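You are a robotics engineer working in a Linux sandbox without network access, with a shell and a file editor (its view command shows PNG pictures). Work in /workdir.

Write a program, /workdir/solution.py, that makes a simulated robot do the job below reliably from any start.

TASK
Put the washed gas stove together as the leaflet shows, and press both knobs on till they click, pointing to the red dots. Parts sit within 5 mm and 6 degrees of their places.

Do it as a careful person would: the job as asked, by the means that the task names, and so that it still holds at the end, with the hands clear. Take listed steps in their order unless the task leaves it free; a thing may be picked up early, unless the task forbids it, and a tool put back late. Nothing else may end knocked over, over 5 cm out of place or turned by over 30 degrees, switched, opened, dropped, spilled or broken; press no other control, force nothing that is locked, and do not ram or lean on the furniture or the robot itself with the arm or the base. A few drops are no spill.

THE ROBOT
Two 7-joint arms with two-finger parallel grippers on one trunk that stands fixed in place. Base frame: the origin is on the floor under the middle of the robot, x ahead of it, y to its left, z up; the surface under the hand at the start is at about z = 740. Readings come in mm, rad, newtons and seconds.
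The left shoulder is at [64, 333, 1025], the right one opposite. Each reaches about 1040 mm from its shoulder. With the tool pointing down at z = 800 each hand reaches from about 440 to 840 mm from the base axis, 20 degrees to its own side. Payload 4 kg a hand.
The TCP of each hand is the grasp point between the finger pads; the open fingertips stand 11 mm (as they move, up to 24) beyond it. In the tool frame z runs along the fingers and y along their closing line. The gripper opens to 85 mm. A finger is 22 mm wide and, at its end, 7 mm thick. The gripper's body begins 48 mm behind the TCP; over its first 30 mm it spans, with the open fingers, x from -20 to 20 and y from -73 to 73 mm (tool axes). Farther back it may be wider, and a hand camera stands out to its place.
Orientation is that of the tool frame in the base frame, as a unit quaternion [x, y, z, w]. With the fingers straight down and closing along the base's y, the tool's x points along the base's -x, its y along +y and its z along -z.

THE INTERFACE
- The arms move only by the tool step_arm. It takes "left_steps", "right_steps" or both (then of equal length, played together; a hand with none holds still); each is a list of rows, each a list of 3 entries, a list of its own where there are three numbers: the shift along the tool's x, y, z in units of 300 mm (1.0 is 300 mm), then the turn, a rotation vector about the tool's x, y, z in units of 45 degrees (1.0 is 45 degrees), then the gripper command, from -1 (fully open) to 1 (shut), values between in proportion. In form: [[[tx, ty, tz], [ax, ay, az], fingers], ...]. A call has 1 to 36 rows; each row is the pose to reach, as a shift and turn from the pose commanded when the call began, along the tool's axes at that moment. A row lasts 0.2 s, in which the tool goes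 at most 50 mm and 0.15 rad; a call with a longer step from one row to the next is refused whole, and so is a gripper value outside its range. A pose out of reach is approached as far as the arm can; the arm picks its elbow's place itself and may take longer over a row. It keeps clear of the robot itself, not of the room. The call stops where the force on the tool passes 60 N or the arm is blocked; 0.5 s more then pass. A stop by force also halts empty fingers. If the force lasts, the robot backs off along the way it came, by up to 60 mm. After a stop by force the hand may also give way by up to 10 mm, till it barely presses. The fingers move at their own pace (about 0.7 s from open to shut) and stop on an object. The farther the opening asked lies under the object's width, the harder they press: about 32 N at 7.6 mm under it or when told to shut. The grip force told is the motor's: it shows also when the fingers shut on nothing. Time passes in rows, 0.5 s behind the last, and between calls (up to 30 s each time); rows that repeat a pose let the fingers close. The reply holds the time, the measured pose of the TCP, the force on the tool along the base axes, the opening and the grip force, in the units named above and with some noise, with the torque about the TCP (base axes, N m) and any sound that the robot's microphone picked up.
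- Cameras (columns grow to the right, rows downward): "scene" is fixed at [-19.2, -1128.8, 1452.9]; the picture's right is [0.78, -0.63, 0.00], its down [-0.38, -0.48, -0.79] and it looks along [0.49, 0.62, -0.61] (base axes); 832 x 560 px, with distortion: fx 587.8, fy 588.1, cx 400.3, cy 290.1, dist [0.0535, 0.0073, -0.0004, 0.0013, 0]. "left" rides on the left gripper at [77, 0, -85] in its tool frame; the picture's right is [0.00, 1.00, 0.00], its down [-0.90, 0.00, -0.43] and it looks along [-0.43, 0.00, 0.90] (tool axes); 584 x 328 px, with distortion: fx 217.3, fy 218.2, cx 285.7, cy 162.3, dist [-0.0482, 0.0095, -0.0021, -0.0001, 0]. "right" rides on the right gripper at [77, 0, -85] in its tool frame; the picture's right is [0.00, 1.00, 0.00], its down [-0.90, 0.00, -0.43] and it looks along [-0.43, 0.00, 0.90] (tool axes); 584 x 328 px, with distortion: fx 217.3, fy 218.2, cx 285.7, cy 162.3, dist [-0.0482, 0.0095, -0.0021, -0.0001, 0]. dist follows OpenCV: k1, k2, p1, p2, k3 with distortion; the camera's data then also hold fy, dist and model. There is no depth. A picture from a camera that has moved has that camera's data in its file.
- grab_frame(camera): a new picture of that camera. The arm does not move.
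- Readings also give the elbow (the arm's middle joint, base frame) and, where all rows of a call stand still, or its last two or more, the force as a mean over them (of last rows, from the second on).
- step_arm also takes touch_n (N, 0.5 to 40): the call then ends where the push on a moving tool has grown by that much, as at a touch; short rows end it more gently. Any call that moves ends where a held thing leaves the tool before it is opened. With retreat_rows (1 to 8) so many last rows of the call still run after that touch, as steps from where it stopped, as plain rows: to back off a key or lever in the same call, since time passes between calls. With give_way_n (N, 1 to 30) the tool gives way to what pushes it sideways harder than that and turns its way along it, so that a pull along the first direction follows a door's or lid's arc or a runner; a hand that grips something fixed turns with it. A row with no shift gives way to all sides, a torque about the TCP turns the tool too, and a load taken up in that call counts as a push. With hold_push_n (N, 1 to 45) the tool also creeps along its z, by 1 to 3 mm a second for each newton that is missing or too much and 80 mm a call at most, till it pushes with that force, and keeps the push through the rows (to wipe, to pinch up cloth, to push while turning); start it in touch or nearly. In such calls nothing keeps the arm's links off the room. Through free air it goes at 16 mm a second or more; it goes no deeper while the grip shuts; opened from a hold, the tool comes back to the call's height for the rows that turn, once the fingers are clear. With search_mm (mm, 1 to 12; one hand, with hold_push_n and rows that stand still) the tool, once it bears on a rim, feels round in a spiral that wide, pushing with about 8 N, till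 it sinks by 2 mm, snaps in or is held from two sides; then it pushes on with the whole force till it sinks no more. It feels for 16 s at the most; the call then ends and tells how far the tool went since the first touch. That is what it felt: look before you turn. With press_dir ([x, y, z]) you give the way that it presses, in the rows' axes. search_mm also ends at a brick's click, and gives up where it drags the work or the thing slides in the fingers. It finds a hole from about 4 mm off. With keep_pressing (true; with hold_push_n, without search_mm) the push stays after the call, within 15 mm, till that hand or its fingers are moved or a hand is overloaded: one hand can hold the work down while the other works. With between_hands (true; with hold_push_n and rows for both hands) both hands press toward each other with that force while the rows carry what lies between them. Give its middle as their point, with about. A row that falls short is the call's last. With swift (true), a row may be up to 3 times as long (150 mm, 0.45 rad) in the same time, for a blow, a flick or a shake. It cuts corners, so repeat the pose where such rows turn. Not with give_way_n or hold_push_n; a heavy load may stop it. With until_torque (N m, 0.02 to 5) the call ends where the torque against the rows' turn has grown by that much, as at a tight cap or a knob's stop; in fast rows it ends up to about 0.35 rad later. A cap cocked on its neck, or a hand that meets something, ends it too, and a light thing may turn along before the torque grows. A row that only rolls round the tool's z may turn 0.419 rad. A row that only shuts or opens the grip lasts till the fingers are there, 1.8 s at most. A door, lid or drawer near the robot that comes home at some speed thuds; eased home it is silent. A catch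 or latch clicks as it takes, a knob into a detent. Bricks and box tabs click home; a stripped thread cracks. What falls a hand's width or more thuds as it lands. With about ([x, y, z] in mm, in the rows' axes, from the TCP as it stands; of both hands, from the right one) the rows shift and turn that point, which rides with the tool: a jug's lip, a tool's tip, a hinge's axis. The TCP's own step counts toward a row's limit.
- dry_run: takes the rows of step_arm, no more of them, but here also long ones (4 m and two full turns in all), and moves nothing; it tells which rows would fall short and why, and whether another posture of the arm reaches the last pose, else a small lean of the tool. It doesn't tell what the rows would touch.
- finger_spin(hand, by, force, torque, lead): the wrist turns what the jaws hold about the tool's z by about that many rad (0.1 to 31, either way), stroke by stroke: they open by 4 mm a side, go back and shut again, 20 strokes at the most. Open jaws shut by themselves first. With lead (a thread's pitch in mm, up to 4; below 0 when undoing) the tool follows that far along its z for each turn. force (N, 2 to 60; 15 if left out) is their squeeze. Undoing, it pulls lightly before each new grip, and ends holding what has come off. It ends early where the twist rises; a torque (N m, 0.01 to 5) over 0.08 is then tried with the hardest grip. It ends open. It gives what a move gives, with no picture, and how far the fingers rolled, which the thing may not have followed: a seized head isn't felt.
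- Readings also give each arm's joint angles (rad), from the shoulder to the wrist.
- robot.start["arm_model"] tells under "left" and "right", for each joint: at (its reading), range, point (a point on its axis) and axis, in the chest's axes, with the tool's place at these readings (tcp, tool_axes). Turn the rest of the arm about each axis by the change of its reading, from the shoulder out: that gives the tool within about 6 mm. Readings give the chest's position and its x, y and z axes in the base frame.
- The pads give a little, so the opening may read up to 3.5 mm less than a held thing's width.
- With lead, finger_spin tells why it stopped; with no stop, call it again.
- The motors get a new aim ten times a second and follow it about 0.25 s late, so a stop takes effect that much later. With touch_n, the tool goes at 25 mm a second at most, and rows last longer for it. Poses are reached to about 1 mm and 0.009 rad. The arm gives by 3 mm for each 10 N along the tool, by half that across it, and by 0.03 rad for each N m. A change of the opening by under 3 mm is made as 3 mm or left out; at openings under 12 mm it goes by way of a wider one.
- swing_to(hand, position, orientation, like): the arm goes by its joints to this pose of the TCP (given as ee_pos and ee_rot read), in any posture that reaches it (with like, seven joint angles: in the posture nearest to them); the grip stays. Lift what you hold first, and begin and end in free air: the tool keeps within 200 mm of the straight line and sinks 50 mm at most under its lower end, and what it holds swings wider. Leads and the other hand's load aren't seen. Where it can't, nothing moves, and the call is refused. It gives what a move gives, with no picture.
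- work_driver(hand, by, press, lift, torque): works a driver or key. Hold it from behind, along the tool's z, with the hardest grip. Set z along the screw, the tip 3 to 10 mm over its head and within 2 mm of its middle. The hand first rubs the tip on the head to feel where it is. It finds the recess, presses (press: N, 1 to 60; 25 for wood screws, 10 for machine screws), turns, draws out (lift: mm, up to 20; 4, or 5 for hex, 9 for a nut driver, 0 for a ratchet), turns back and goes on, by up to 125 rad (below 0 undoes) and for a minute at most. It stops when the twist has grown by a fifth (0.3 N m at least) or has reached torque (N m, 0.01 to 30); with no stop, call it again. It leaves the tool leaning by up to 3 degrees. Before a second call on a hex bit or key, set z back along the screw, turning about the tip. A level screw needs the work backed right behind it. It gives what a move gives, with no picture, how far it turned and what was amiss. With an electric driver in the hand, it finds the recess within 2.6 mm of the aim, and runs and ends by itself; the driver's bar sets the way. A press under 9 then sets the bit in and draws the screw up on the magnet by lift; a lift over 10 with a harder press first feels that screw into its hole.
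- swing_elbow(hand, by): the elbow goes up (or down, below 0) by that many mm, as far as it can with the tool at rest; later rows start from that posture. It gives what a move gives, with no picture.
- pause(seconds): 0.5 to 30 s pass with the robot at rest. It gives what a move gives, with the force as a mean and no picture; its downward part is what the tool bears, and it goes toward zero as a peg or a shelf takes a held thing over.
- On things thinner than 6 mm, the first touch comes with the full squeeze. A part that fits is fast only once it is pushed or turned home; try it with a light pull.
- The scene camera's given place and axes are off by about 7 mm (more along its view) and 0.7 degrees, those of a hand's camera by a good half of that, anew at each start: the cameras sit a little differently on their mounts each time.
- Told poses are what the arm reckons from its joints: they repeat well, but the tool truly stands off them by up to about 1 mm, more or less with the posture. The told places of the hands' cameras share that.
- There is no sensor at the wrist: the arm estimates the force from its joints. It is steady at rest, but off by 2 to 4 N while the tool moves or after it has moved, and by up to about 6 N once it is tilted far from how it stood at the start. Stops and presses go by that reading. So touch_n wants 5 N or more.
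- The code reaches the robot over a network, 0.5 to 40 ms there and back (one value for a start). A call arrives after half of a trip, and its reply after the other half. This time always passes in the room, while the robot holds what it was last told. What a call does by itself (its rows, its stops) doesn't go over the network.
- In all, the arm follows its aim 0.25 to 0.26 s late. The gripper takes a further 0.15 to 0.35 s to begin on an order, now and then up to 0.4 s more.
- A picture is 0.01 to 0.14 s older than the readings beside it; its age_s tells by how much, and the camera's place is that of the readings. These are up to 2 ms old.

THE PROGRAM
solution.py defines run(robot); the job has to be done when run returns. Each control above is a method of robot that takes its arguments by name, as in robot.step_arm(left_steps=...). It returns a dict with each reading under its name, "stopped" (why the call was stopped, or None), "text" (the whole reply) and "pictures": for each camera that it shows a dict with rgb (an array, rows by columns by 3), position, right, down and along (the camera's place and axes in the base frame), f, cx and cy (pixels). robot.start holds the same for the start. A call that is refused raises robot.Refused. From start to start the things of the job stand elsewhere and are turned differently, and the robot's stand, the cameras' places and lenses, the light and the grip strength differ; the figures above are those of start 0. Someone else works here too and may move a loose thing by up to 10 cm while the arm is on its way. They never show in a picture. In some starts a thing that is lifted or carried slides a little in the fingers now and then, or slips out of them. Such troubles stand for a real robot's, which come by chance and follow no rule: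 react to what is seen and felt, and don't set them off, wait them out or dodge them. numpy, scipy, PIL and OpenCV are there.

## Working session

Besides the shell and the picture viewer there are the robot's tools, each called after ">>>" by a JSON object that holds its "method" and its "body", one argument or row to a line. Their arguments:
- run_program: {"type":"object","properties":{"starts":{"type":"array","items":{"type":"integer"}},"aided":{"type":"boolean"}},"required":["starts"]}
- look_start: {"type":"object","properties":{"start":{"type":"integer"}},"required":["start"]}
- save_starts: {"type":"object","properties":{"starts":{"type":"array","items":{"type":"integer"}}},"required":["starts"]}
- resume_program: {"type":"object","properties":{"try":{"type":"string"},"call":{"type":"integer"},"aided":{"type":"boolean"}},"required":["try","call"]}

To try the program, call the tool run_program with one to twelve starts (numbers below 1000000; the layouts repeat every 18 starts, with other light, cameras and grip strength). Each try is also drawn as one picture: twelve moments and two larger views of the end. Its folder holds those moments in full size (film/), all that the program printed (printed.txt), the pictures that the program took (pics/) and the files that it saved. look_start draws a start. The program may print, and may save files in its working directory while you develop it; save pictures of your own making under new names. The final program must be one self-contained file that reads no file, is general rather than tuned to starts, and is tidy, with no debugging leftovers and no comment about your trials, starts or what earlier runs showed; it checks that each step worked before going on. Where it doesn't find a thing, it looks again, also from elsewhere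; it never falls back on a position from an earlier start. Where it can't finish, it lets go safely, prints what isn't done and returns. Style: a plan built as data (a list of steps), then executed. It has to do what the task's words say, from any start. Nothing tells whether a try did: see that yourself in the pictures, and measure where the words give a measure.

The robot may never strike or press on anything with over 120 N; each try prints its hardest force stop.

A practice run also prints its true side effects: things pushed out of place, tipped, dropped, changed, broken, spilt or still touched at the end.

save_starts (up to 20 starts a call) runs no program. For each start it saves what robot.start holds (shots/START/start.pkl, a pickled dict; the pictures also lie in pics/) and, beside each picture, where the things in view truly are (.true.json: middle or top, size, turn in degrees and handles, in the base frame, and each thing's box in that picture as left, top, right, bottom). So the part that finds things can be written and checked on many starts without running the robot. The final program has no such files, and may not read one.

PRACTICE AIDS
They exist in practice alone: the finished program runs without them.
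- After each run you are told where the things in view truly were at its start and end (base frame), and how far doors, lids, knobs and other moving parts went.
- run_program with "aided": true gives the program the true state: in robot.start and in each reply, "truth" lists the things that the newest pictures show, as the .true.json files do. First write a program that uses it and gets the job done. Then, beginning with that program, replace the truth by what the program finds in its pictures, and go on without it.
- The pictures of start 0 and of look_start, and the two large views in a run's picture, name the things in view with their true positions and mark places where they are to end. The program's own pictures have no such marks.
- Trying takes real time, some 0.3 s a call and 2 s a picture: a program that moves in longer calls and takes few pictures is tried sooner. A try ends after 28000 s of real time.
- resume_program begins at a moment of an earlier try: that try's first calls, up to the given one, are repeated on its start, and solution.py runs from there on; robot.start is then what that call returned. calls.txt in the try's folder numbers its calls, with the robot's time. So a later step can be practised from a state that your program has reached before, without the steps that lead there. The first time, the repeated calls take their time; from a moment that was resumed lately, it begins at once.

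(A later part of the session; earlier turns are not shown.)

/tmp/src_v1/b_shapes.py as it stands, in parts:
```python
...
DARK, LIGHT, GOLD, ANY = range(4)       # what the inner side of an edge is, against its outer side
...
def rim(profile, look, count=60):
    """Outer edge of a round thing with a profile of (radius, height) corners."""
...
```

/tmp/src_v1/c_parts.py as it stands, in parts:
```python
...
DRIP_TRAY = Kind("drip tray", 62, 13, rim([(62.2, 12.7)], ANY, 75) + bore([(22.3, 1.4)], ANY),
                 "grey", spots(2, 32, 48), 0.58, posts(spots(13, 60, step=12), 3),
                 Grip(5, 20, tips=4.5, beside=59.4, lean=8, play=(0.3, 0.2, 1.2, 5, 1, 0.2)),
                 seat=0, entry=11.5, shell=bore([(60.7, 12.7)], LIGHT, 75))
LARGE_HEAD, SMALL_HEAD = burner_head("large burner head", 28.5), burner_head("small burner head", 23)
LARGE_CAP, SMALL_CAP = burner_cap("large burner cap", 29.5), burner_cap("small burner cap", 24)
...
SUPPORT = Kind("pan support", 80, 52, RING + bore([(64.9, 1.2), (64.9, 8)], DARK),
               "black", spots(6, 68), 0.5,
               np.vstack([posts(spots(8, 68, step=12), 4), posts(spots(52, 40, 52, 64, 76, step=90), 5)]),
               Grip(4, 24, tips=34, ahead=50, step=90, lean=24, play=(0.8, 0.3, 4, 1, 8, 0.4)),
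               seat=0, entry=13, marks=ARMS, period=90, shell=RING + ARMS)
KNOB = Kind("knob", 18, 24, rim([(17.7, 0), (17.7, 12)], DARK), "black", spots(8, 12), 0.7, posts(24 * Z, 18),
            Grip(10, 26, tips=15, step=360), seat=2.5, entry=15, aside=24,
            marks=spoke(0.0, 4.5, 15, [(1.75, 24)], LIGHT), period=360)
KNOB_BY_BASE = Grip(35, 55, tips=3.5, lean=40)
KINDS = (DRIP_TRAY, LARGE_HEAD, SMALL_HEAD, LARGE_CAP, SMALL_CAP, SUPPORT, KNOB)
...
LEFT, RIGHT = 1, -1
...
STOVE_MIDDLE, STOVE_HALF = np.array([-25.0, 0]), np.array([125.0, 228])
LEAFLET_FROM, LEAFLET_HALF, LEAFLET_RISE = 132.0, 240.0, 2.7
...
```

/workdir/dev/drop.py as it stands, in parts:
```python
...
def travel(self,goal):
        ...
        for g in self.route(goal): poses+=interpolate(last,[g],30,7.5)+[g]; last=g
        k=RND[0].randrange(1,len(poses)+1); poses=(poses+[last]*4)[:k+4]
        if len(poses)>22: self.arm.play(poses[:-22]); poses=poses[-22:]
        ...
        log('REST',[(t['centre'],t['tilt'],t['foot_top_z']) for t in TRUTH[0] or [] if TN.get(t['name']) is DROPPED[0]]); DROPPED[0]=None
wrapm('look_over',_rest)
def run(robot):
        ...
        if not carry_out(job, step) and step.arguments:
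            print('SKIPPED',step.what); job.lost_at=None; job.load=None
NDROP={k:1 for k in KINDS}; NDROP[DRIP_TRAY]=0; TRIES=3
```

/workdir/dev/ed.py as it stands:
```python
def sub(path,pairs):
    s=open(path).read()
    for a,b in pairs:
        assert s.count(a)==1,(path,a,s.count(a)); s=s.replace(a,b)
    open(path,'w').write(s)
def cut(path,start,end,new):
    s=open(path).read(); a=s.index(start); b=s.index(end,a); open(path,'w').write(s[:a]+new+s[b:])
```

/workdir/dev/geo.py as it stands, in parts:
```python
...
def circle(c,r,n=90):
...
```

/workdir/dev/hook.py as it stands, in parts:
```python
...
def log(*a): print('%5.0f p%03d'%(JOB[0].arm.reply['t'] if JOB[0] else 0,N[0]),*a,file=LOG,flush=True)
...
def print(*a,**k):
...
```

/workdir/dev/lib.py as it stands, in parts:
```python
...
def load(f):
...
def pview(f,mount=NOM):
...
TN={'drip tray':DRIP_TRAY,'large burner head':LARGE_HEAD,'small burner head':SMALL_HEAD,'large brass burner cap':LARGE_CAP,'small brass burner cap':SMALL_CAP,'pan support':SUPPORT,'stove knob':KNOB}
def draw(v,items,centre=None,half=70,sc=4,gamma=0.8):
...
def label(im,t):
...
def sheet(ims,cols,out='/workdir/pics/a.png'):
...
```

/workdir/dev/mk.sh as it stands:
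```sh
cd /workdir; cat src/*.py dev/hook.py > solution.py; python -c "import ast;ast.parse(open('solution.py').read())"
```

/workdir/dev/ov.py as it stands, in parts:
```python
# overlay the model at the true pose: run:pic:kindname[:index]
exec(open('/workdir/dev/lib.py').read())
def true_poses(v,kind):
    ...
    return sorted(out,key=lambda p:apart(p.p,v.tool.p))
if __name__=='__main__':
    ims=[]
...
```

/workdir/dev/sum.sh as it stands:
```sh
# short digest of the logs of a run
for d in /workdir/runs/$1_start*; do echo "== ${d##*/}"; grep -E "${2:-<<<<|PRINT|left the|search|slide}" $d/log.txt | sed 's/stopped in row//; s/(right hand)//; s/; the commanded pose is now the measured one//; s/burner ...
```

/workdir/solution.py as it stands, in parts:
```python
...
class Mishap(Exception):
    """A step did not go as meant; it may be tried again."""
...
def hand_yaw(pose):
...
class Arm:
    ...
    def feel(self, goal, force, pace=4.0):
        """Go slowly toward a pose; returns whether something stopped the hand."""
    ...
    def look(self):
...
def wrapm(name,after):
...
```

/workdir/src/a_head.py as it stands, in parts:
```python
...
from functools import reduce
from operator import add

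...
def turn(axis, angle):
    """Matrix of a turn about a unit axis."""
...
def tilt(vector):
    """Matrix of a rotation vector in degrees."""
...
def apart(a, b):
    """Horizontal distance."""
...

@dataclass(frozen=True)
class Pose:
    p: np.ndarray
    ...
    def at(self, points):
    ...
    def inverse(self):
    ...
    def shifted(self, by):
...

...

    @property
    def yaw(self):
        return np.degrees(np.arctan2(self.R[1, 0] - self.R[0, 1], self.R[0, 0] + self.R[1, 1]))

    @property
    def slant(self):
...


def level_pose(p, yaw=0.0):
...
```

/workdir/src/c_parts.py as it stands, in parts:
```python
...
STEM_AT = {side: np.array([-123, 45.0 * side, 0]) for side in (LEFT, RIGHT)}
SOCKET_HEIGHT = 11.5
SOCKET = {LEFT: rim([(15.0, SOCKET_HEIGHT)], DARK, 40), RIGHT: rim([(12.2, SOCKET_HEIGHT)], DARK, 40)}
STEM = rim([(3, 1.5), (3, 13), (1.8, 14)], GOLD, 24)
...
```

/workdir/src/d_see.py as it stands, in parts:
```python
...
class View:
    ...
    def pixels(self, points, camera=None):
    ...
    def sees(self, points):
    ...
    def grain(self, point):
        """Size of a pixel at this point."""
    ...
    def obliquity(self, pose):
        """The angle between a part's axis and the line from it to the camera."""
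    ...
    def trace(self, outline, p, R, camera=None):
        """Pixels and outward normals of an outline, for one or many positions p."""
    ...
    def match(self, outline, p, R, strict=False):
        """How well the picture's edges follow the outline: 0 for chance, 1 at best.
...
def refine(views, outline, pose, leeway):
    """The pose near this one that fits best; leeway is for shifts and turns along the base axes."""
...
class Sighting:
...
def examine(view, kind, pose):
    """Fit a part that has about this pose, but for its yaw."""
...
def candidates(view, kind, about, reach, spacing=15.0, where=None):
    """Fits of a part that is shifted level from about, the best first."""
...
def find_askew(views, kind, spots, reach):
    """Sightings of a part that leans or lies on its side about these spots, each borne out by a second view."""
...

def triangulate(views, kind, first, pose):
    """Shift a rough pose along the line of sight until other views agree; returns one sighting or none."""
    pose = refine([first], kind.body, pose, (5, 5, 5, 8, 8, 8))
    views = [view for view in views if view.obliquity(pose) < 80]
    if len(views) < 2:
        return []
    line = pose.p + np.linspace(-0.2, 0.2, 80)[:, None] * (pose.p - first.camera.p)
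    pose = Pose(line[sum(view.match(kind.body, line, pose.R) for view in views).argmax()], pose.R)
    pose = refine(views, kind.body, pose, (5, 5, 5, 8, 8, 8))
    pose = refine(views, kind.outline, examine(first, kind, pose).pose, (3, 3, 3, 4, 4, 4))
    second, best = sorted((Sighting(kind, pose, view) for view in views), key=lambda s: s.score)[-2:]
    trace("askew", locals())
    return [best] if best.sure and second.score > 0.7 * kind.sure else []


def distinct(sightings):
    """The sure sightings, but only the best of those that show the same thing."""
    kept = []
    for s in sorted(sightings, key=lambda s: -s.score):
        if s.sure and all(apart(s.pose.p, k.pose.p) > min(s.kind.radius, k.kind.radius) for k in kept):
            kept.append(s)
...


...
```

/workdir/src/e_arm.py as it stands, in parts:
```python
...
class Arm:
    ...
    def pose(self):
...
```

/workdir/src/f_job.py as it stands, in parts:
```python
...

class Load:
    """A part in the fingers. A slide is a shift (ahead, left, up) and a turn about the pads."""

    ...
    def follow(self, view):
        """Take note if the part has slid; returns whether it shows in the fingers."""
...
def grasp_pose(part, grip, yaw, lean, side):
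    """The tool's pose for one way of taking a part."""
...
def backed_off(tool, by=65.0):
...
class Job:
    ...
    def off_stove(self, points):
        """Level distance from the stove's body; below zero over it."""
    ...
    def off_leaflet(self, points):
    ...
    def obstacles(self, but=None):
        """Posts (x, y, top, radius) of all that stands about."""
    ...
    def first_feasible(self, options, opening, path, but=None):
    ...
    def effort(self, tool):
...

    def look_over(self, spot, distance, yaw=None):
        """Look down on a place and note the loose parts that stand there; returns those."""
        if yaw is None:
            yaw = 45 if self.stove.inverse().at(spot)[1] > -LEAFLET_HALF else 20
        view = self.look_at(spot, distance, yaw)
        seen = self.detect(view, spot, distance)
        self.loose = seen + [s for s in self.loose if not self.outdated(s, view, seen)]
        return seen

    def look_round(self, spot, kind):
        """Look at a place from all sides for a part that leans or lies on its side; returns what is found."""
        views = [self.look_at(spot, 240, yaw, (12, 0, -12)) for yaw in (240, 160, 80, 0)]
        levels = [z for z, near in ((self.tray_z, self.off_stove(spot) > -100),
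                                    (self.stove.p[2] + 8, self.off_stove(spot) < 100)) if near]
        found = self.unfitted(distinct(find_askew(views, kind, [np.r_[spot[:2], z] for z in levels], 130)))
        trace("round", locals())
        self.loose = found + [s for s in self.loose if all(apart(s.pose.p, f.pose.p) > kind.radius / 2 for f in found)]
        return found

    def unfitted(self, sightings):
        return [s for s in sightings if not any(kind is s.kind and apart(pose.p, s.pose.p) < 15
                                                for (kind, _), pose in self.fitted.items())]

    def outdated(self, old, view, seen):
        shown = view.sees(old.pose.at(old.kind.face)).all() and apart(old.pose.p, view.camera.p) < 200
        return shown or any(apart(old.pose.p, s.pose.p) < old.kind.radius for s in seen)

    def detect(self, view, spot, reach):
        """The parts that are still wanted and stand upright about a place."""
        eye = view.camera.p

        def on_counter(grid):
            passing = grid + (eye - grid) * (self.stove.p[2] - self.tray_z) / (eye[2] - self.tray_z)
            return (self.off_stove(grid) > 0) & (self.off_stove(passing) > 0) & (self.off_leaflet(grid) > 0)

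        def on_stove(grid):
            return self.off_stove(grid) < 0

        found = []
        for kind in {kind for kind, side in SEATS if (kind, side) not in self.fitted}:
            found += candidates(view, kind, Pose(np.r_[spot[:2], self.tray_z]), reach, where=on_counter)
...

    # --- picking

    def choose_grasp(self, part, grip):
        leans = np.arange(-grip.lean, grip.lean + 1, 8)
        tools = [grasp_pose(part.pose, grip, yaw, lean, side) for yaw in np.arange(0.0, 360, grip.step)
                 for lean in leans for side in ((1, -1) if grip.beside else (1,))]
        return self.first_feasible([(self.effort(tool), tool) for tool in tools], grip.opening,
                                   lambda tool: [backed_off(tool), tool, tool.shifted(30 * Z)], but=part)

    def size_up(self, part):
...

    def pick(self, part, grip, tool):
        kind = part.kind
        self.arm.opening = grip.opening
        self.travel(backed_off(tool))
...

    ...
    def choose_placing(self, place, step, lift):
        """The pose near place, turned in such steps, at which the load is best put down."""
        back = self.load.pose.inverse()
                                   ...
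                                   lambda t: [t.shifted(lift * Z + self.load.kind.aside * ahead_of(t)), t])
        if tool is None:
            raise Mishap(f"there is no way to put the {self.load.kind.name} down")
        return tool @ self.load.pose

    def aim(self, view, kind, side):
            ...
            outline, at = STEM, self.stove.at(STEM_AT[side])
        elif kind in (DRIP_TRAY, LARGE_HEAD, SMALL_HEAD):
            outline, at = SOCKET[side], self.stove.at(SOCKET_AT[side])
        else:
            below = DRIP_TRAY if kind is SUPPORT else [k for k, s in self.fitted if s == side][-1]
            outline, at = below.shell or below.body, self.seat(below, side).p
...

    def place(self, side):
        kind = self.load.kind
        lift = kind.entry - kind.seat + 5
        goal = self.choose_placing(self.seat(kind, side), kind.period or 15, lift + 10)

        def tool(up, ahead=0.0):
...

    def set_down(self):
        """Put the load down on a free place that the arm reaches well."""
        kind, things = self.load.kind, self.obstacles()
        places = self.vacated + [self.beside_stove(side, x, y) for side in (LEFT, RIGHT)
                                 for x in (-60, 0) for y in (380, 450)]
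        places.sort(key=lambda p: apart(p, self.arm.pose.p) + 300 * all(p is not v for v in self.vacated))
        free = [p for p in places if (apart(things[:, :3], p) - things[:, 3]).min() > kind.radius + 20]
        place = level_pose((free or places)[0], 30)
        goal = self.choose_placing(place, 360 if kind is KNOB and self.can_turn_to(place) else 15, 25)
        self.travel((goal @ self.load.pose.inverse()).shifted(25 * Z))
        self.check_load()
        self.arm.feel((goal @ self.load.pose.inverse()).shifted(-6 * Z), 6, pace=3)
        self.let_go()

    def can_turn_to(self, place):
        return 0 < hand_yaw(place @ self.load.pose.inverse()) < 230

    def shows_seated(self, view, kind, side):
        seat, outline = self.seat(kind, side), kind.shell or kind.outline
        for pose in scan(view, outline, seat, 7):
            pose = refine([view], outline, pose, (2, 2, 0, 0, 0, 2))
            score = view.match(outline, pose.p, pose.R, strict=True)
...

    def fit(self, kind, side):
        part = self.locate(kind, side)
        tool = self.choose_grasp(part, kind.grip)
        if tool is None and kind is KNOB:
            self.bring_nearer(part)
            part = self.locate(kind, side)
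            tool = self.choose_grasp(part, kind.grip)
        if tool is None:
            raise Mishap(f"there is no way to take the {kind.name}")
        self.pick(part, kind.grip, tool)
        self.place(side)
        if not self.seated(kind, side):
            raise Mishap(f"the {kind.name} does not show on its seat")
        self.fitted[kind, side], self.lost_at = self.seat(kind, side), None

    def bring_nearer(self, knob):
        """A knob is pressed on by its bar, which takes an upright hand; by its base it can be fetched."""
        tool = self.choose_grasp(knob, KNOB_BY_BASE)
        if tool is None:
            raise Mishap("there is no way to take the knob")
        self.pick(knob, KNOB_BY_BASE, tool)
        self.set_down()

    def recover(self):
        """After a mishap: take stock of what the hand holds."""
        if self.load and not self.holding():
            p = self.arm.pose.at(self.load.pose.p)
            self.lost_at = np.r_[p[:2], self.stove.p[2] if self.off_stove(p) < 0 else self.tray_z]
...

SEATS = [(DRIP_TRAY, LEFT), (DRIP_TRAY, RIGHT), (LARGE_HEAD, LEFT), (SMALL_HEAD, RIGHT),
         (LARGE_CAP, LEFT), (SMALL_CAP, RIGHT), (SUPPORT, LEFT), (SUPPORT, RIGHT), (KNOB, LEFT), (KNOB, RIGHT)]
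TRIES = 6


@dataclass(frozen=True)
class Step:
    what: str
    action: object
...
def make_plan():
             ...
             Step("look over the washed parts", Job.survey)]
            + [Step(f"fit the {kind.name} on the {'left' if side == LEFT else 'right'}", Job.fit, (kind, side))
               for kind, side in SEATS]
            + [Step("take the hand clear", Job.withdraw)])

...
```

```bash
cd /workdir && sh dev/sum.sh 021 'PRINT|DROP|REST|round|<<<<' 170 | sed 's/array//g'
```

```text
== 021_start1
 64 p012 PRINT fit the drip tray on the left: the arm was stopped: 5 : the held thing left the tool
 156 p029 DROP large head 24 at [ 521.7 -204.3 880.9] None
 159 p029 PRINT fit the large head on the left: dropped
 161 p030 REST [([518.0, -218.0, 836.0], 20, [811.0, 862.0])]
 173 p032 load large head gap 56.4 err [-3.8 -2.3 4.8] tilt 20 est 4 <<<<
 177 p033 load large head gap 56.4 err [-3.2 -2.3 4.6] tilt 18 est 0 <<<<
 178 p034 load large head gap 56.4 err [-3.8 -2.1 5.2] tilt 18 est 0 <<<<
 180 p035 load large head gap 56.4 err [-3.2 -1.7 4.8] tilt 18 est 0 <<<<
 221 p039 DROP small head 19 at [ 504.7 -346.3 897.9] None
 223 p039 PRINT fit the small head on the right: dropped
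 225 p040 REST [([529.0, -354.0, 831.0], 51, [800.0, 862.0])]
 228 p041 PRINT fit the small head on the right: the small burner head is no longer where it was
 249 p046 round small head [ 508.1 -404.3 814.5] [('0.87', ([ 529.5, -352.6, 827.4]), 41)] [([529.0, -354.0, 831.0], 51)]
 291 p048 load small head gap 46.8 err [0.6 1.5 1.4] tilt 51 est 41 <<<<
 296 p049 load small head gap 46.8 err [0.4 0.8 1.6] tilt 11 est 0 <<<<
 298 p050 load small head gap 46.8 err [ 1.3 0.6 -0.6] tilt 11 est 0 slide [-0.8 0.3 1. 0. 0. 0. ] <<<<
 301 p051 load small head gap 46.4 err [1.4 0.2 0. ] tilt 10 est 0 slide [-0.8 0.3 1. 0. 0. 0. ] <<<<
 330 p055 DROP large cap 14 at [ 460.2 -478.9 885.7] None
 333 p055 PRINT fit the large cap on the left: dropped
 335 p056 REST [([460.0, -500.0, 842.0], 46, [805.0, 878.0])]
 354 p060 round large cap [ 474.9 -422.9 814.5] [('0.79', ([ 460.5, -496.7, 835.5]), 40)] [([460.0, -500.0, 842.0], 46)]
 375 p062 load large cap gap 59.1 err [0.1 0.4 3.7] tilt 46 est 40 <<<<
 381 p063 load large cap gap 59.1 err [-0.1 0. 3.5] tilt 8 est 0 slide [ 0.4 0.6 0.7 0. -0.2 0.1] <<<<
 383 p064 load large cap gap 59.1 err [0.2 0. 3.9] tilt 7 est 0 slide [ 0.4 0.6 0.7 0. -0.2 0.1] <<<<
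 388 p065 load large cap gap 59.1 err [-0.5 -0.2 4. ] tilt 8 est 0 slide [ 0.4 0.6 0.7 0. -0.2 0.1] <<<<
 416 p069 DROP small cap 12 at [ 437.6 -121.4 902.2] None
 419 p069 PRINT fit the small cap on the right: dropped
 420 p070 REST [([409.0, -64.0, 757.0], 14, [740.0, 775.0])]
 431 p072 load small cap gap 48.0 err [ 0. -0.1 3. ] tilt 14 est 0 <<<<
 439 p073 load small cap gap 48.0 err [-0.1 -0.5 2.3] tilt 14 est 0 slide [-0.1 0.5 1.2 0. 0. -0. ] <<<<
 441 p074 load small cap gap 48.0 err [0.3 0. 2.8] tilt 14 est 0 slide [-0.1 0.5 1.2 0. 0. -0. ] <<<<
 446 p075 load small cap gap 48.0 err [ 0.6 -0.6 3.9] tilt 14 est 2 slide [-0.8 0.3 -0.6 0. -1.3 -0. ] <<<<
 450 p076 load small cap gap 48.0 err [ 0.5 -0.3 1.5] tilt 15 est 0 slide [-0.4 0.4 1.7 0. -0.8 -0. ] <<<<
 479 p080 DROP pan support 12 at [ 531. -130.6 935.1] None
 481 p080 PRINT fit the pan support on the left: dropped
 482 p081 REST [([597.0, -739.0, 770.0], 0, [744.0, 796.0]), ([495.0, -64.0, 809.0], 41, [717.0, 901.0])]
 500 p085 round pan support [ 487.8 -192.8 814.5] [('0.77', ([496.4, -64.3, 808.5]), 41)] [([597.0, -739.0, 770.0], 0), ([495.0, -64.0, 809.0], 41)]
 527 p087 PRINT fit the pan support on the left: the arm was stopped: 6 : the held thing left the tool
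 548 p092 round pan support [497.5 -84.7 744. ] [('0.84', ([505.4, -58.2, 807.2]), 37)] [([597.0, -739.0, 770.0], 0), ([505.0, -58.0, 807.0], 37)]
 622 p101 DROP pan support 20 at [ 510.5 -431. 945. ] None
 624 p101 PRINT fit the pan support on the right: dropped
 625 p102 REST [([476.0, -467.0, 841.0], 0, [815.0, 867.0]), ([476.0, -216.0, 841.0], 0, [815.0, 867.0])]
 641 p104 PRINT fit the pan support on the right: the fingers missed the pan support
 657 p108 load pan support gap 3.6 err [ 1.1 -0.4 -0.7] tilt 0 est 2 dyaw 0 slide [-1.3 -0.3 2.5 2. -1.1 -0.2] <<<<
 659 p109 load pan support gap 3.6 err [ 0.4 -0.1 -1.3] tilt 3 est 0 dyaw 0 slide [-1.3 -0.3 2.5 2. -1.1 -0.2] <<<<
 717 p118 DROP knob 3 at [397.8 -7.7 926.1] thud
 719 p118 PRINT fit the knob on the left: dropped
 721 p119 REST [([581.0, -874.0, 756.0], 0, [744.0, 768.0]), ([399.0, -8.0, 756.0], 0, [744.0, 768.0])]
 796 p132 DROP knob 1 at [ 420. -683.3 897.7] None
 798 p132 PRINT fit the knob on the right: dropped
 800 p133 REST [([417.0, -684.0, 756.0], 0, [744.0, 768.0]), ([352.0, -296.0, 829.0], 0, [817.0, 841.0])]
 818 p137 round knob [ 420.6 -682.6 744. ] [('0.85', ([ 416.1, -684.8, 755.3]), 14)] [([417.0, -684.0, 756.0], 0), ([352.0, -296.0, 829.0], 0)]
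== 021_start5
 134 p026 DROP large head 7 at [ 500.2 -680.3 881. ] None
 137 p026 PRINT fit the large head on the left: dropped
 139 p027 REST [([500.0, -713.0, 757.0], 0, [744.0, 770.0])]
 193 p036 DROP small head 19 at [ 529.8 -258.9 896.9] None
 196 p036 PRINT fit the small head on the right: dropped
 197 p037 REST [([552.0, -260.0, 831.0], 51, [802.0, 859.0])]
 217 p041 round small head [ 521.4 -316.4 814.5] [('0.80', ([ 551.6, -260.2, 831.7]), 52), ('0.58', ([ 474.5, -468. , 804.9]), 3)] [([552.0, -260.0, 831.0], 51)
 256 p043 load small head gap 45.1 err [-3.9 0.1 -0.6] tilt 51 est 52 <<<<
 263 p044 load small head gap 45.1 err [-4.1 -0.1 0. ] tilt 1 est 0 <<<<
 265 p045 load small head gap 45.1 err [-3.8 -0.4 -0.9] tilt 1 est 0 <<<<
 268 p046 load small head gap 45.1 err [-3.3 -0.4 -0.9] tilt 1 est 0 <<<<
 315 p050 DROP large cap 8 at [ 426. -637.2 885.7] thud
 318 p050 PRINT fit the large cap on the left: dropped
 320 p051 REST [([432.0, -664.0, 754.0], 0, [744.0, 763.0])]
 376 p061 DROP small cap 23 at [ 515.8 -425.2 901.9] None
 379 p061 PRINT fit the small cap on the right: dropped
 380 p062 REST [([490.0, -424.0, 833.0], 21, [814.0, 852.0])]
 384 p063 PRINT fit the small cap on the right: the small burner cap is no longer where it was
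 392 p065 PRINT fit the small cap on the right: the small burner cap is no longer where it was
 392 p065 PRINT SKIPPED fit the small cap on the right
 414 p068 DROP pan support 3 at [633.2 32.2 935.9] thud
 416 p068 PRINT fit the pan support on the left: dropped
 420 p069 REST [([591.0, -705.0, 770.0], 0, [744.0, 796.0]), ([668.0, 2.0, 770.0], 0, [744.0, 796.0])]
 491 p080 DROP pan support 16 at [ 520.3 -456.6 944.4] None
 492 p080 PRINT fit the pan support on the right: dropped
 494 p081 REST [([492.0, -523.0, 854.0], 15, [801.0, 908.0]), ([475.0, -216.0, 841.0], 0, [815.0, 867.0])]
 512 p085 round pan support [ 474.4 -466.7 814.5] [] [([492.0, -523.0, 854.0], 15), ([475.0, -216.0, 841.0], 0)]
 558 p092 PRINT fit the pan support on the right: the pan support is not to be seen
 580 p097 round pan support [ 474.4 -466.7 814.5] [('0.82', ([ 491.9, -522.9, 854.5]), 15)] [([492.0, -523.0, 854.0], 15), ([475.0, -216.0, 841.0], 0)]
 666 p110 DROP knob 9 at [ 423.7 -187.6 925.6] None
 668 p110 PRINT fit the knob on the left: dropped
 671 p111 REST [([598.0, -840.0, 756.0], 0, [744.0, 768.0]), ([506.0, -61.0, 756.0], 0, [744.0, 768.0])]
 691 p115 round knob [ 399.4 -241.9 814.5] [] [([598.0, -840.0, 756.0], 0), ([506.0, -61.0, 756.0], 0)]
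 825 p135 DROP knob 2 at [505.1 -61.7 926. ] thud
 827 p135 PRINT fit the knob on the right: dropped
 830 p136 REST [([352.0, -296.0, 829.0], 0, [817.0, 841.0]), ([507.0, -62.0, 756.0], 0, [744.0, 768.0])]
```

```bash
cd /workdir && cat > dev/ev4.py <<'E'
# find_askew on the logged rounds: ev4.py RUN[,RUN] [start:pic ...]
exec(open('/workdir/dev/lib.py').read())
import re
from multiprocessing import Pool
KN={k.name:k for k in KINDS}
def rounds(runs):
    for run in runs.split(','):
        for d in sorted(glob.glob(f'/workdir/runs/{run}_start*')):
            for l in open(d+'/log.txt'):
                m=re.match(r'\s*\d+ p(\d+) round ([a-z ]+) \[([^\]]*)\]',l)
                if m: yield d,int(m[1]),m[2],np.array(m[3].split(),float)
def views_of(d,i): return [pview(f'{d}/p{k:03d}.pkl') for k in range(i-3,i+1)]
def levels_of(v,spot):
    st=Pose(*v.d['stove']); off=(np.abs(st.inverse().at(spot)[:2]-STOVE_MIDDLE)-STOVE_HALF).max()
    return [np.r_[spot[:2],z] for z,near in ((744,off>-100),(st.p[2]+8,off<100)) if near]
def truth_of(vs,kind,spot):
    T=[t for v in vs for t in v.truth if TN.get(t['name']) is kind]
    T=[t for t in T if t['tilt']>2] or T
    return min(T,key=lambda t:apart(np.array(t['centre']),spot))
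def one(a):
    d,i,name,spot=a; kind=KN[name]; vs=views_of(d,i); t0=time.time()
    F=distinct(find_askew(vs,kind,levels_of(vs[0],spot),130)); t=truth_of(vs,kind,spot); c=np.array(t['centre'])
    F.sort(key=lambda s:np.linalg.norm(s.pose.at(kind.height/2*Z)-c))
    txt='%s:%d %s tilt %d off %.0f %.0fs '%(d[14:].replace('start',''),i,name.replace('burner ',''),t['tilt'],apart(c,spot),time.time()-t0)+' | '.join('%.2f err %s slant %.0f'%(s.score,(c-s.pose.at(kind.height/2*Z)).round(1),s.pose.slant) for s in F)
    ims=[]
    for v in vs:
        half=int(kind.radius*1.6/v.grain(c)); ims.append(label(draw(v,[(kind.outline,s.pose) for s in F[:1]],c,half,100/half,0.7),'%d'%i+(' %.0f %.2f'%(v.obliquity(F[0].pose),Sighting(kind,F[0].pose,v).score) if F else '')))
    return txt,ims
if __name__=='__main__':
    A=[a for a in rounds(sys.argv[1]) if len(sys.argv)<3 or '%s:%d'%(a[0].split('start')[1],a[1]) in sys.argv[2:]]
    ims=[]
    for txt,im in Pool(2).map(one,A,1): print(txt); ims+=im
    sheet(ims,8)
E
OMP_NUM_THREADS=1 python dev/ev4.py 021 1:46 1:60 1:137 5:41 5:85 1:85
```

```text
021_1:46 small head tilt 51 off 54 59s 0.87 err [-0.5 -1.4  3.7] slant 40
021_1:60 large cap tilt 46 off 79 12s 0.80 err [-0.5 -2.5  4.9] slant 39
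021_1:85 pan support tilt 41 off 129 12s 0.77 err [-1.5  0.3  0.5] slant 41
021_1:137 knob tilt 0 off 4 6s 0.84 err [0.9 0.7 0.8] slant 14
021_5:41 small head tilt 51 off 64 57s 0.80 err [ 0.4  0.2 -0.7] slant 52 | 0.59 err [ 77.5 207.9  26.1] slant 3
021_5:85 pan support tilt 15 off 59 9s 0.54 err [ 0.7 -2.6 -0.9] slant 13
```

View /workdir/pics/a.png

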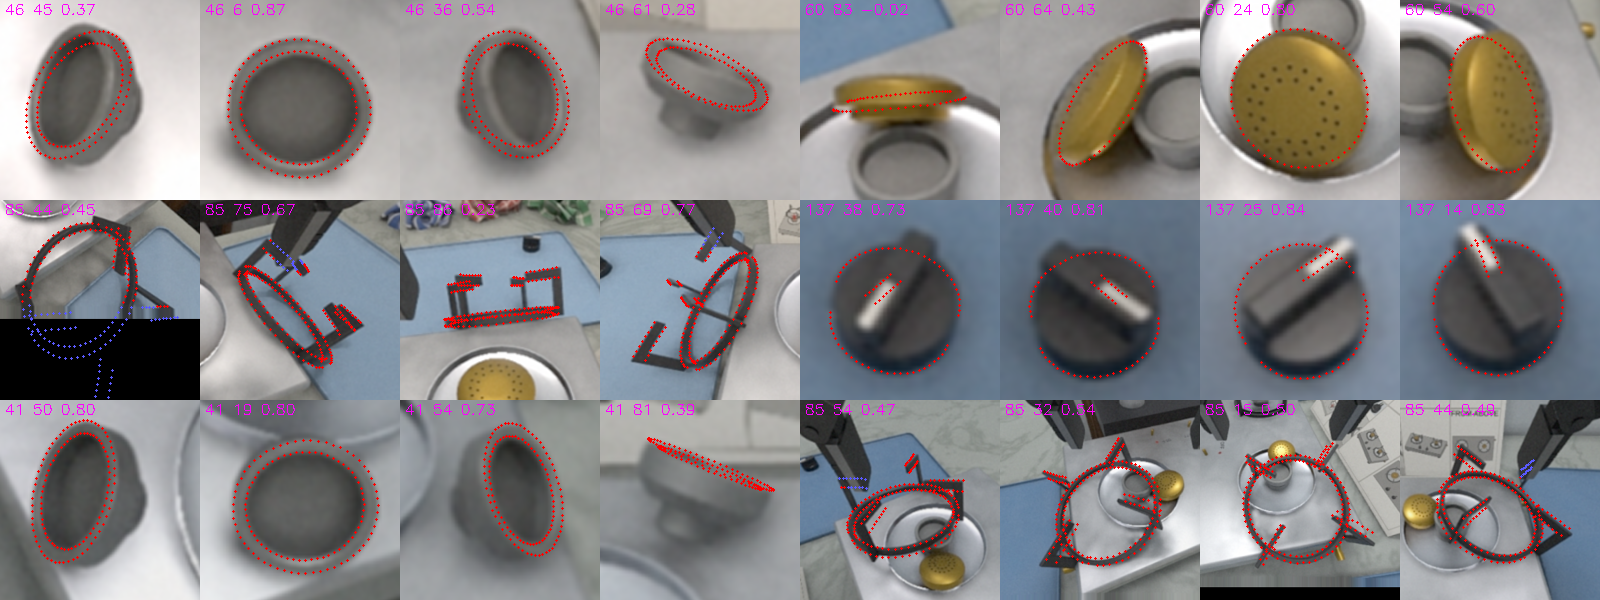

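```bash
cd /workdir && cat > dev/cap.py <<'E'
exec(open('/workdir/dev/ev4.py').read().split("if __name__")[0])
from scipy.optimize import minimize
vs=views_of('/workdir/runs/021_start1',60); kind=LARGE_CAP; r=29.5
s=distinct(find_askew(vs,kind,[np.array([460,-500,822.])],40))[0]
c=np.array([460,-500,842.]); ax=s.pose.R[:,2]; way=np.degrees(np.arctan2(ax[1],ax[0]))
R=turn(Z,way)@turn(Y,46); P=Pose(c-R@(9.75*Z),R)
O=rim([(r-6,0),(r+.3,10.5),(r+.3,13.2),(0.8*r,16)],GOLD)
P=refine(vs,O,P,(1,1,1,3,3,0.01)); print(P.at(9.75*Z),P.slant)
ims=[]
for v in vs:
    half=int(kind.radius*1.4/v.grain(c)); ims.append(label(draw(v,[(O,P)],c,half,200/half,0.7),'%.0f'%v.obliquity(P)))
# profile grid on the edge-on view
v=vs[0]; eye=P.inverse().at(v.camera.p); side=np.cross(Z,eye); side/=np.linalg.norm(side)
half=int(kind.radius*1.4/v.grain(c)); sc=400/half; u,vv=v.pixels(c); u0,v0=int(u-half),int(vv-half)
im=np.ascontiguousarray(draw(v,[],c,half,sc,0.7)[::-1,::-1])
for a in range(-30,31,5):
    for h in range(0,21,5):
        q=(v.pixels(P.at(a*side+h*Z))-[u0,v0])*sc; cv2.circle(im,(int(q[0]),int(q[1])),2,(255,0,0),-1)
im=im[::-1,::-1][200:600]
W=np.hstack([np.hstack([i[:400,:400] for i in ims[1:3]]),im[:,:800]]) if all(i.shape[0]>=400 for i in ims) else im
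Image.fromarray(W).save('/workdir/pics/a.png')
E
python dev/cap.py
```

```text
[ 460.25 -500.33  843.56] 47.27499795772958
```

View /workdir/pics/a.png

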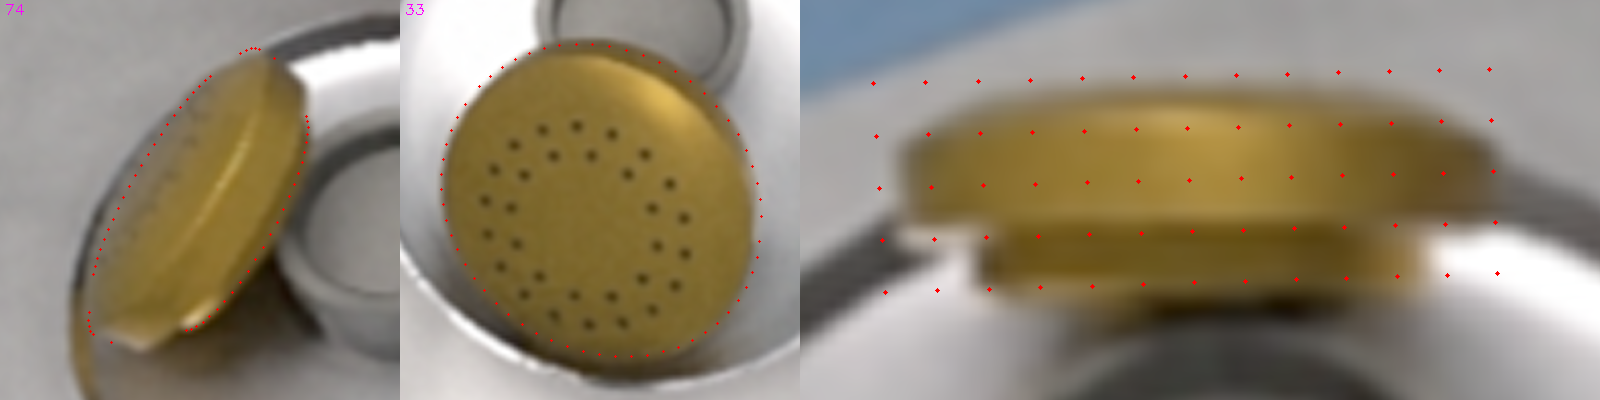

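```bash
cd /workdir && python - <<'E'
exec(open('dev/ed.py').read())
cut('src/d_see.py','def triangulate(','def distinct(','''def triangulate(views, kind, first, pose):
    """Tip a rough pose and shift it along the line of sight till the views agree; returns one sighting or none."""
    pivot = Pose(kind.face[0, 2] * Z)
    line = np.linspace(-0.2, 0.2, 60)[:, None] * (pose.at(pivot.p) - first.camera.p)
    views = [view for view in views if view.obliquity(pose) < 75]
    if len(views) < 2:
        return []
    for outline in (kind.body, kind.outline):
        pose = examine(first, kind, pose).pose
        tipped = [pose @ pivot @ Pose(np.zeros(3), tilt([a, b, 0])) @ pivot.inverse()
                  for a in range(-18, 19, 6) for b in range(-18, 19, 6)]
        scores = np.array([sum(view.match(outline, q.p + line, q.R) for view in views) for q in tipped])
        way, depth = np.unravel_index(scores.argmax(), scores.shape)
        pose = refine(views, outline, tipped[way].shifted(line[depth]), (3, 3, 3, 5, 5, 5))
    second, best = sorted((Sighting(kind, pose, view) for view in views), key=lambda s: s.score)[-2:]
    best.score = (best.score + second.score) / 2
    return [best] if second.score > 0.7 * kind.sure else []


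''')
E
OMP_NUM_THREADS=1 python dev/ev4.py 021
```

```text
021_1:46 small head tilt 51 off 54 78s 0.80 err [-0.5  0.9 -0.5] slant 52 | 0.50 err [ 56.1 113.4  11.8] slant 56
021_1:60 large cap tilt 46 off 79 17s 0.70 err [-0.4 -2.5  4. ] slant 40
021_1:85 pan support tilt 41 off 129 24s 0.71 err [-1.   0.   0.5] slant 41
021_1:92 pan support tilt 37 off 28 34s 0.83 err [-0.4  0.1 -0.3] slant 37
021_1:137 knob tilt 0 off 4 9s 0.92 err [-0.6  0.4  0.3] slant 2
021_5:41 small head tilt 51 off 64 85s 0.79 err [ 0.4  0.2 -0.7] slant 52 | 0.52 err [ 75.5 206.9  22.5] slant 12
021_5:85 pan support tilt 15 off 59 22s 0.79 err [-0.2 -0.2 -0.5] slant 15
021_5:97 pan support tilt 15 off 59 19s 0.79 err [ 0.1 -0.1 -0.6] slant 15
021_5:115 knob tilt 0 off 210 23s 
```

```bash
cd /workdir && python - <<'E'
exec(open('dev/ed.py').read())
sub('src/d_see.py',[
("    return [best] if second.score > 0.7 * kind.sure else []","    return [best] if best.score > 0.58 and second.score > 0.45 else []"),
('''    """The sure sightings, but only the best of those that show the same thing."""''','''    """Only the best of those sightings that show the same thing."""'''),
("        if s.sure and all(apart(","        if all(apart("),
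('''
    @property
    def sure(self):
        return self.score > self.kind.sure
''',''),
])
sub('src/c_parts.py',[
("SOCKET_HEIGHT = 11.5\n","HEAD, CAP = {LEFT: LARGE_HEAD, RIGHT: SMALL_HEAD}, {LEFT: LARGE_CAP, RIGHT: SMALL_CAP}\nSOCKET_HEIGHT = 11.5\n"),
])
cut('src/f_job.py','    def look_over(','    # --- picking','''    def look_over(self, spot, distance, yaw=None):
        """Look down on a place and note the parts that stand upright on the counter there; returns those."""
        if yaw is None:
            yaw = 45 if self.stove.inverse().at(spot)[1] > -LEAFLET_HALF else 20
        view = self.look_at(spot, distance, yaw)
        eye, about = view.camera.p, Pose(np.r_[spot[:2], self.tray_z])

        def in_view(grid):
            passing = grid + (eye - grid) * (self.stove.p[2] - self.tray_z) / (eye[2] - self.tray_z)
            return (self.off_stove(grid) > 0) & (self.off_stove(passing) > 0) & (self.off_leaflet(grid) > 0)

        wanted = {kind for kind, side in SEATS if (kind, side) not in self.fitted}
        seen = distinct([s for kind in wanted for s in candidates(view, kind, about, distance, where=in_view)
                         if s.score > kind.sure])
        self.loose = [s for s in self.loose if s.pose.slant > LEVEL or apart(s.pose.p, eye) > 200
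                      or not view.sees(s.pose.at(s.kind.face)).all()]
        return self.note(seen)

    def look_round(self, spot, kind):
        """Look at a place from all sides for a part that may lean or lie on its side; returns what is found."""
        views = [self.look_at(spot, 240, yaw, (12, 0, -12)) for yaw in (240, 160, 80, 0)]
        levels = [z for z, near in ((self.tray_z, self.off_stove(spot) > -100),
                                    (self.stove.p[2] + 8, self.off_stove(spot) < 100)) if near]
        found = distinct(find_askew(views, kind, [np.r_[spot[:2], z] for z in levels], 150))
        trace("round", locals())
        fitted = [pose.p for (other, _), pose in self.fitted.items() if other is kind]
        return self.note([s for s in found if all(apart(p, s.pose.p) > 15 for p in fitted)])

    def note(self, seen):
        """Let fresh sightings take the place of older ones of the same things."""
        def same(old, new):
            return apart(old.pose.p, new.pose.p) < (old.kind.radius if old.kind is new.kind else 15)

        self.loose = seen + [old for old in self.loose if not any(same(old, new) for new in seen)]
        return seen

    def beside_stove(self, side, x=20.0, y=420.0):
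        return np.r_[self.stove.at([x, side * y, 0])[:2], self.tray_z]

    def survey(self):
        for side in (LEFT, RIGHT):
            self.look_over(self.beside_stove(side), 340, 90)

    def searches(self, kind, side, upset):
        """Ever wider searches for a part, each as the spot looked at and the sightings made."""
        seat = self.seat(kind, side).p
        known = sorted((s.pose.p for s in self.loose if s.kind is kind), key=lambda p: apart(p, seat))
        for spot in known[:1] if self.left_at is None else [self.left_at]:
            if not upset:
                yield spot, self.look_over(spot, 250)
            yield spot, self.look_round(spot, kind)
        for x, y in ((20, 420), (20, 600), (20, 260)):
            for spot in (self.beside_stove(side, x, y), self.beside_stove(-side, x, y)):
                yield spot, self.look_over(spot, 340, 90)
        for way in (side, -side):
            for spot in (self.stove.at([-25, 115 * way, 0]), self.beside_stove(way, 0, 370)):
                yield spot, self.look_round(spot, kind)

    def locate(self, kind, side, upset=False):
        """A fresh sighting of a part; one that has been upset need not stand upright."""
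        for spot, seen in self.searches(kind, side, upset):
            seen = [s for s in seen if s.kind is kind]
            if seen:
                return min(seen, key=lambda s: apart(s.pose.p, spot))
        raise Mishap(f"the {kind.name} is not to be seen")

''')
s=open('src/f_job.py').read().replace('lost_at','left_at'); open('src/f_job.py','w').write(s)
sub('src/f_job.py',[
("class Load:","LEVEL = 4.0     # a part that slants less than this counts as upright\n\n\nclass Load:"),
('''        leans = np.arange(-grip.lean, grip.lean + 1, 8)
        tools = [grasp_pose(part.pose, grip, yaw, lean, side) for yaw in np.arange(0.0, 360, grip.step)
                 for lean in leans for side in ((1, -1) if grip.beside else (1,))]
        return self.first_feasible([(self.effort(tool), tool) for tool in tools], grip.opening,
                                   lambda tool: [backed_off(tool), tool, tool.shifted(30 * Z)], but=part)
''','''        """The tool's pose for taking a part, or None. A strong lean gives the camera a poor view of it."""
        ways = product(np.arange(0.0, 360, grip.step), np.arange(-grip.lean, grip.lean + 1, 8),
                       (1, -1) if grip.beside else (1,))
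        tools = [(lean, grasp_pose(part.pose, grip, yaw, lean, side)) for yaw, lean, side in ways]
        return self.first_feasible([(self.effort(tool) + max(0, lean - 24) / 2, tool) for lean, tool in tools],
                                   grip.opening, lambda tool: [backed_off(tool), tool, tool.shifted(30 * Z)], but=part)
'''),
('''    def pick(self, part, grip, tool):
        kind = part.kind
''','''    def pick(self, part, grip):
        kind, tool = part.kind, self.choose_grasp(part, grip)
        if tool is None:
            raise Mishap(f"there is no way to take the {kind.name}")
'''),
('''at which the load is best put down."""''','''at which the load is best put down; or None."""'''),
('''        if tool is None:
            raise Mishap(f"there is no way to put the {self.load.kind.name} down")
        return tool @ self.load.pose
''','''        return tool and tool @ self.load.pose
'''),
("below = DRIP_TRAY if kind is SUPPORT else [k for k, s in self.fitted if s == side][-1]","below = DRIP_TRAY if kind is SUPPORT else HEAD[side]"),
("elif kind in (DRIP_TRAY, LARGE_HEAD, SMALL_HEAD):","elif kind in (DRIP_TRAY, HEAD[side]):"),
('''        lift = kind.entry - kind.seat + 5
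        goal = self.choose_placing(self.seat(kind, side), kind.period or 15, lift + 10)
''','''        caged = kind is CAP[side] and (SUPPORT, side) in self.fitted
        lift = (SUPPORT.height if caged else kind.entry) - kind.seat + 5
        goal = self.choose_placing(self.seat(kind, side), kind.period or 15, lift + 10)
        if goal is None:
            raise Mishap(f"there is no way to bring the {kind.name} to its seat")
'''),
])
cut('src/f_job.py','    def set_down(','    def shows_seated(','''    def set_down(self):
        """Put the load down on a free place that the arm reaches well, a knob turned so that it is easily taken."""
        kind, things = self.load.kind, self.obstacles()
        places = self.vacated + [self.beside_stove(side, x, y) for side in (LEFT, RIGHT)
                                 for x in (-60, 0) for y in (380, 450)]
        places.sort(key=lambda p: apart(p, self.arm.pose.p) + 300 * all(p is not v for v in self.vacated))
        goals = (self.choose_placing(level_pose(p, 30), step, 25) for p in places
                 if (apart(things[:, :3], p) - things[:, 3]).min() > kind.radius + 20
                 for step in ((360, 15) if kind is KNOB and self.can_turn_to(level_pose(p, 30)) else (15,)))
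        goal = next(filter(None, goals), None)
        if goal is None:
            raise Mishap(f"there is no room to put the {kind.name} down")
        self.travel((goal @ self.load.pose.inverse()).shifted(25 * Z))
        self.load.follow(self.arm.look())
        self.arm.feel((goal @ self.load.pose.inverse()).shifted(-8 * Z), 6, pace=3)
        self.let_go()

    def can_turn_to(self, place):
        return 0 < hand_yaw(place @ self.load.pose.inverse()) < 230

''')
cut('src/f_job.py','    def fit(','    def recover(','''    def fit(self, kind, side):
        part = self.locate(kind, side, upset=self.left_at is not None)
        if part.pose.slant > LEVEL or (kind is KNOB and not self.choose_grasp(part, kind.grip)):
            self.fetch(part)
            part = self.locate(kind, side)
        self.pick(part, kind.grip)
        self.place(side)
        if not self.seated(kind, side):
            raise Mishap(f"the {kind.name} does not show on its seat")
        self.fitted[kind, side], self.left_at = self.seat(kind, side), None

    def fetch(self, part):
        """Stand a part upright within easy reach. Only an upright hand can take a knob by its bar."""
        self.pick(part, KNOB_BY_BASE if part.kind is KNOB else part.kind.grip)
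        self.set_down()

    def confirm(self, kind, side):
        """Look whether later work has left a part in its place, and fit it again if not."""
        if (kind, side) in self.fitted and not self.seated(kind, side):
            self.left_at = self.fitted.pop((kind, side)).p
        if (kind, side) not in self.fitted:
            self.fit(kind, side)

''')
cut('src/f_job.py','SEATS = [','@dataclass(frozen=True)\nclass Step','''SEATS = [(DRIP_TRAY, LEFT), (DRIP_TRAY, RIGHT), (LARGE_HEAD, LEFT), (SMALL_HEAD, RIGHT),
         (LARGE_CAP, LEFT), (SMALL_CAP, RIGHT), (SUPPORT, LEFT), (SUPPORT, RIGHT), (KNOB, LEFT), (KNOB, RIGHT)]
ON_TOP = SEATS[4:]
SIDE_NAMES = {LEFT: "left", RIGHT: "right"}
TRIES = 6


''')
sub('src/f_job.py',[
('''            + [Step(f"fit the {kind.name} on the {'left' if side == LEFT else 'right'}", Job.fit, (kind, side))
               for kind, side in SEATS]
''','''            + [Step(f"fit the {kind.name} on the {SIDE_NAMES[side]}", Job.fit, (kind, side))
               for kind, side in SEATS]
            + [Step(f"check the {kind.name} on the {SIDE_NAMES[side]}", Job.confirm, (kind, side))
               for kind, side in ON_TOP]
''')])
sub('src/a_head.py',[("from operator import add","from itertools import product\nfrom operator import add")])
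sub('dev/drop.py',[("job.lost_at=None","job.left_at=None"),("wrapm('look_over',_rest)","")])
E
sh dev/mk.sh && cat dev/drop.py >> solution.py; grep -n "lost_at\|\.sure\b" src/*.py dev/*.py | cut -c1-150
```

```text
src/f_job.py:54:        return score > 0.55 * self.kind.sure
src/f_job.py:207:                         if s.score > kind.sure])
src/f_job.py:274:        if not near or near[0].score < 0.85 * kind.sure or apart(near[0].pose.p, part.pose.p) > 6:
src/f_job.py:437:            return (score > 0.7 * kind.sure and apart(pose.p, seat.p) < 4
dev/solution_v1.py:446:        return self.score > self.kind.sure
dev/solution_v1.py:476:        if s.sure and all(apart(s.pose.p, k.pose.p) > min(s.kind.radius, k.kind.radius) for k in kept):
dev/solution_v1.py:699:        return score > 0.55 * self.kind.sure
dev/solution_v1.py:727:        self.lost_at = None     # where a part left the fingers without being checked
dev/solution_v1.py:862:            if self.lost_at is not None:
dev/solution_v1.py:878:        known = [self.lost_at] if self.lost_at is not None else known[:1]
dev/solution_v1.py:902:        if not near or near[0].score < 0.85 * kind.sure or apart(near[0].pose.p, part.pose.p) > 6:
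dev/solution_v1.py:936:        self.load, self.lost_at = load, None
dev/solution_v1.py:1021:        tool, self.lost_at = self.arm.pose, self.arm.pose.at(self.load.pose.p)
dev/solution_v1.py:1048:            return (score > 0.7 * kind.sure and apart(pose.p, seat.p) < 4
dev/solution_v1.py:1074:        self.fitted[kind, side], self.lost_at = self.seat(kind, side), None
dev/solution_v1.py:1088:            self.lost_at = np.r_[p[:2], self.stove.p[2] if self.off_stove(p) < 0 else self.tray_z]
```

```bash
cd /workdir && python - <<'E'
exec(open('dev/ed.py').read())
sub('src/f_job.py',[
("""        self.left_at = None     # where a part left the fingers without being checked
""","""        self.left_at = None     # where a part left the fingers without being checked
        self.setbacks = 0       # with the part that is being fitted
"""),
("upset=self.left_at is not None)","upset=self.left_at is not None or self.setbacks > 1)"),
("self.fitted[kind, side], self.left_at = self.seat(kind, side), None","self.fitted[kind, side], self.left_at, self.setbacks = self.seat(kind, side), None, 0"),
('''        """After a mishap: take stock of what the hand holds."""
''','''        """After a mishap: take stock of what the hand holds."""
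        self.setbacks += 1
'''),
('''                return min(seen, key=lambda s: apart(s.pose.p, spot))
''','''                part = min(seen, key=lambda s: apart(s.pose.p, spot))
                self.left_at = part.pose.p if upset else None
                return part
'''),
])
sub('dev/drop.py',[("poses=(poses+[last]*4)[:k+4]","poses=poses[:k+2]; poses+=[poses[-1]]*2"),("TRIES=3","TRIES=4")])
E
sh dev/mk.sh && cat dev/drop.py >> solution.py
```

```text
(no output)
```

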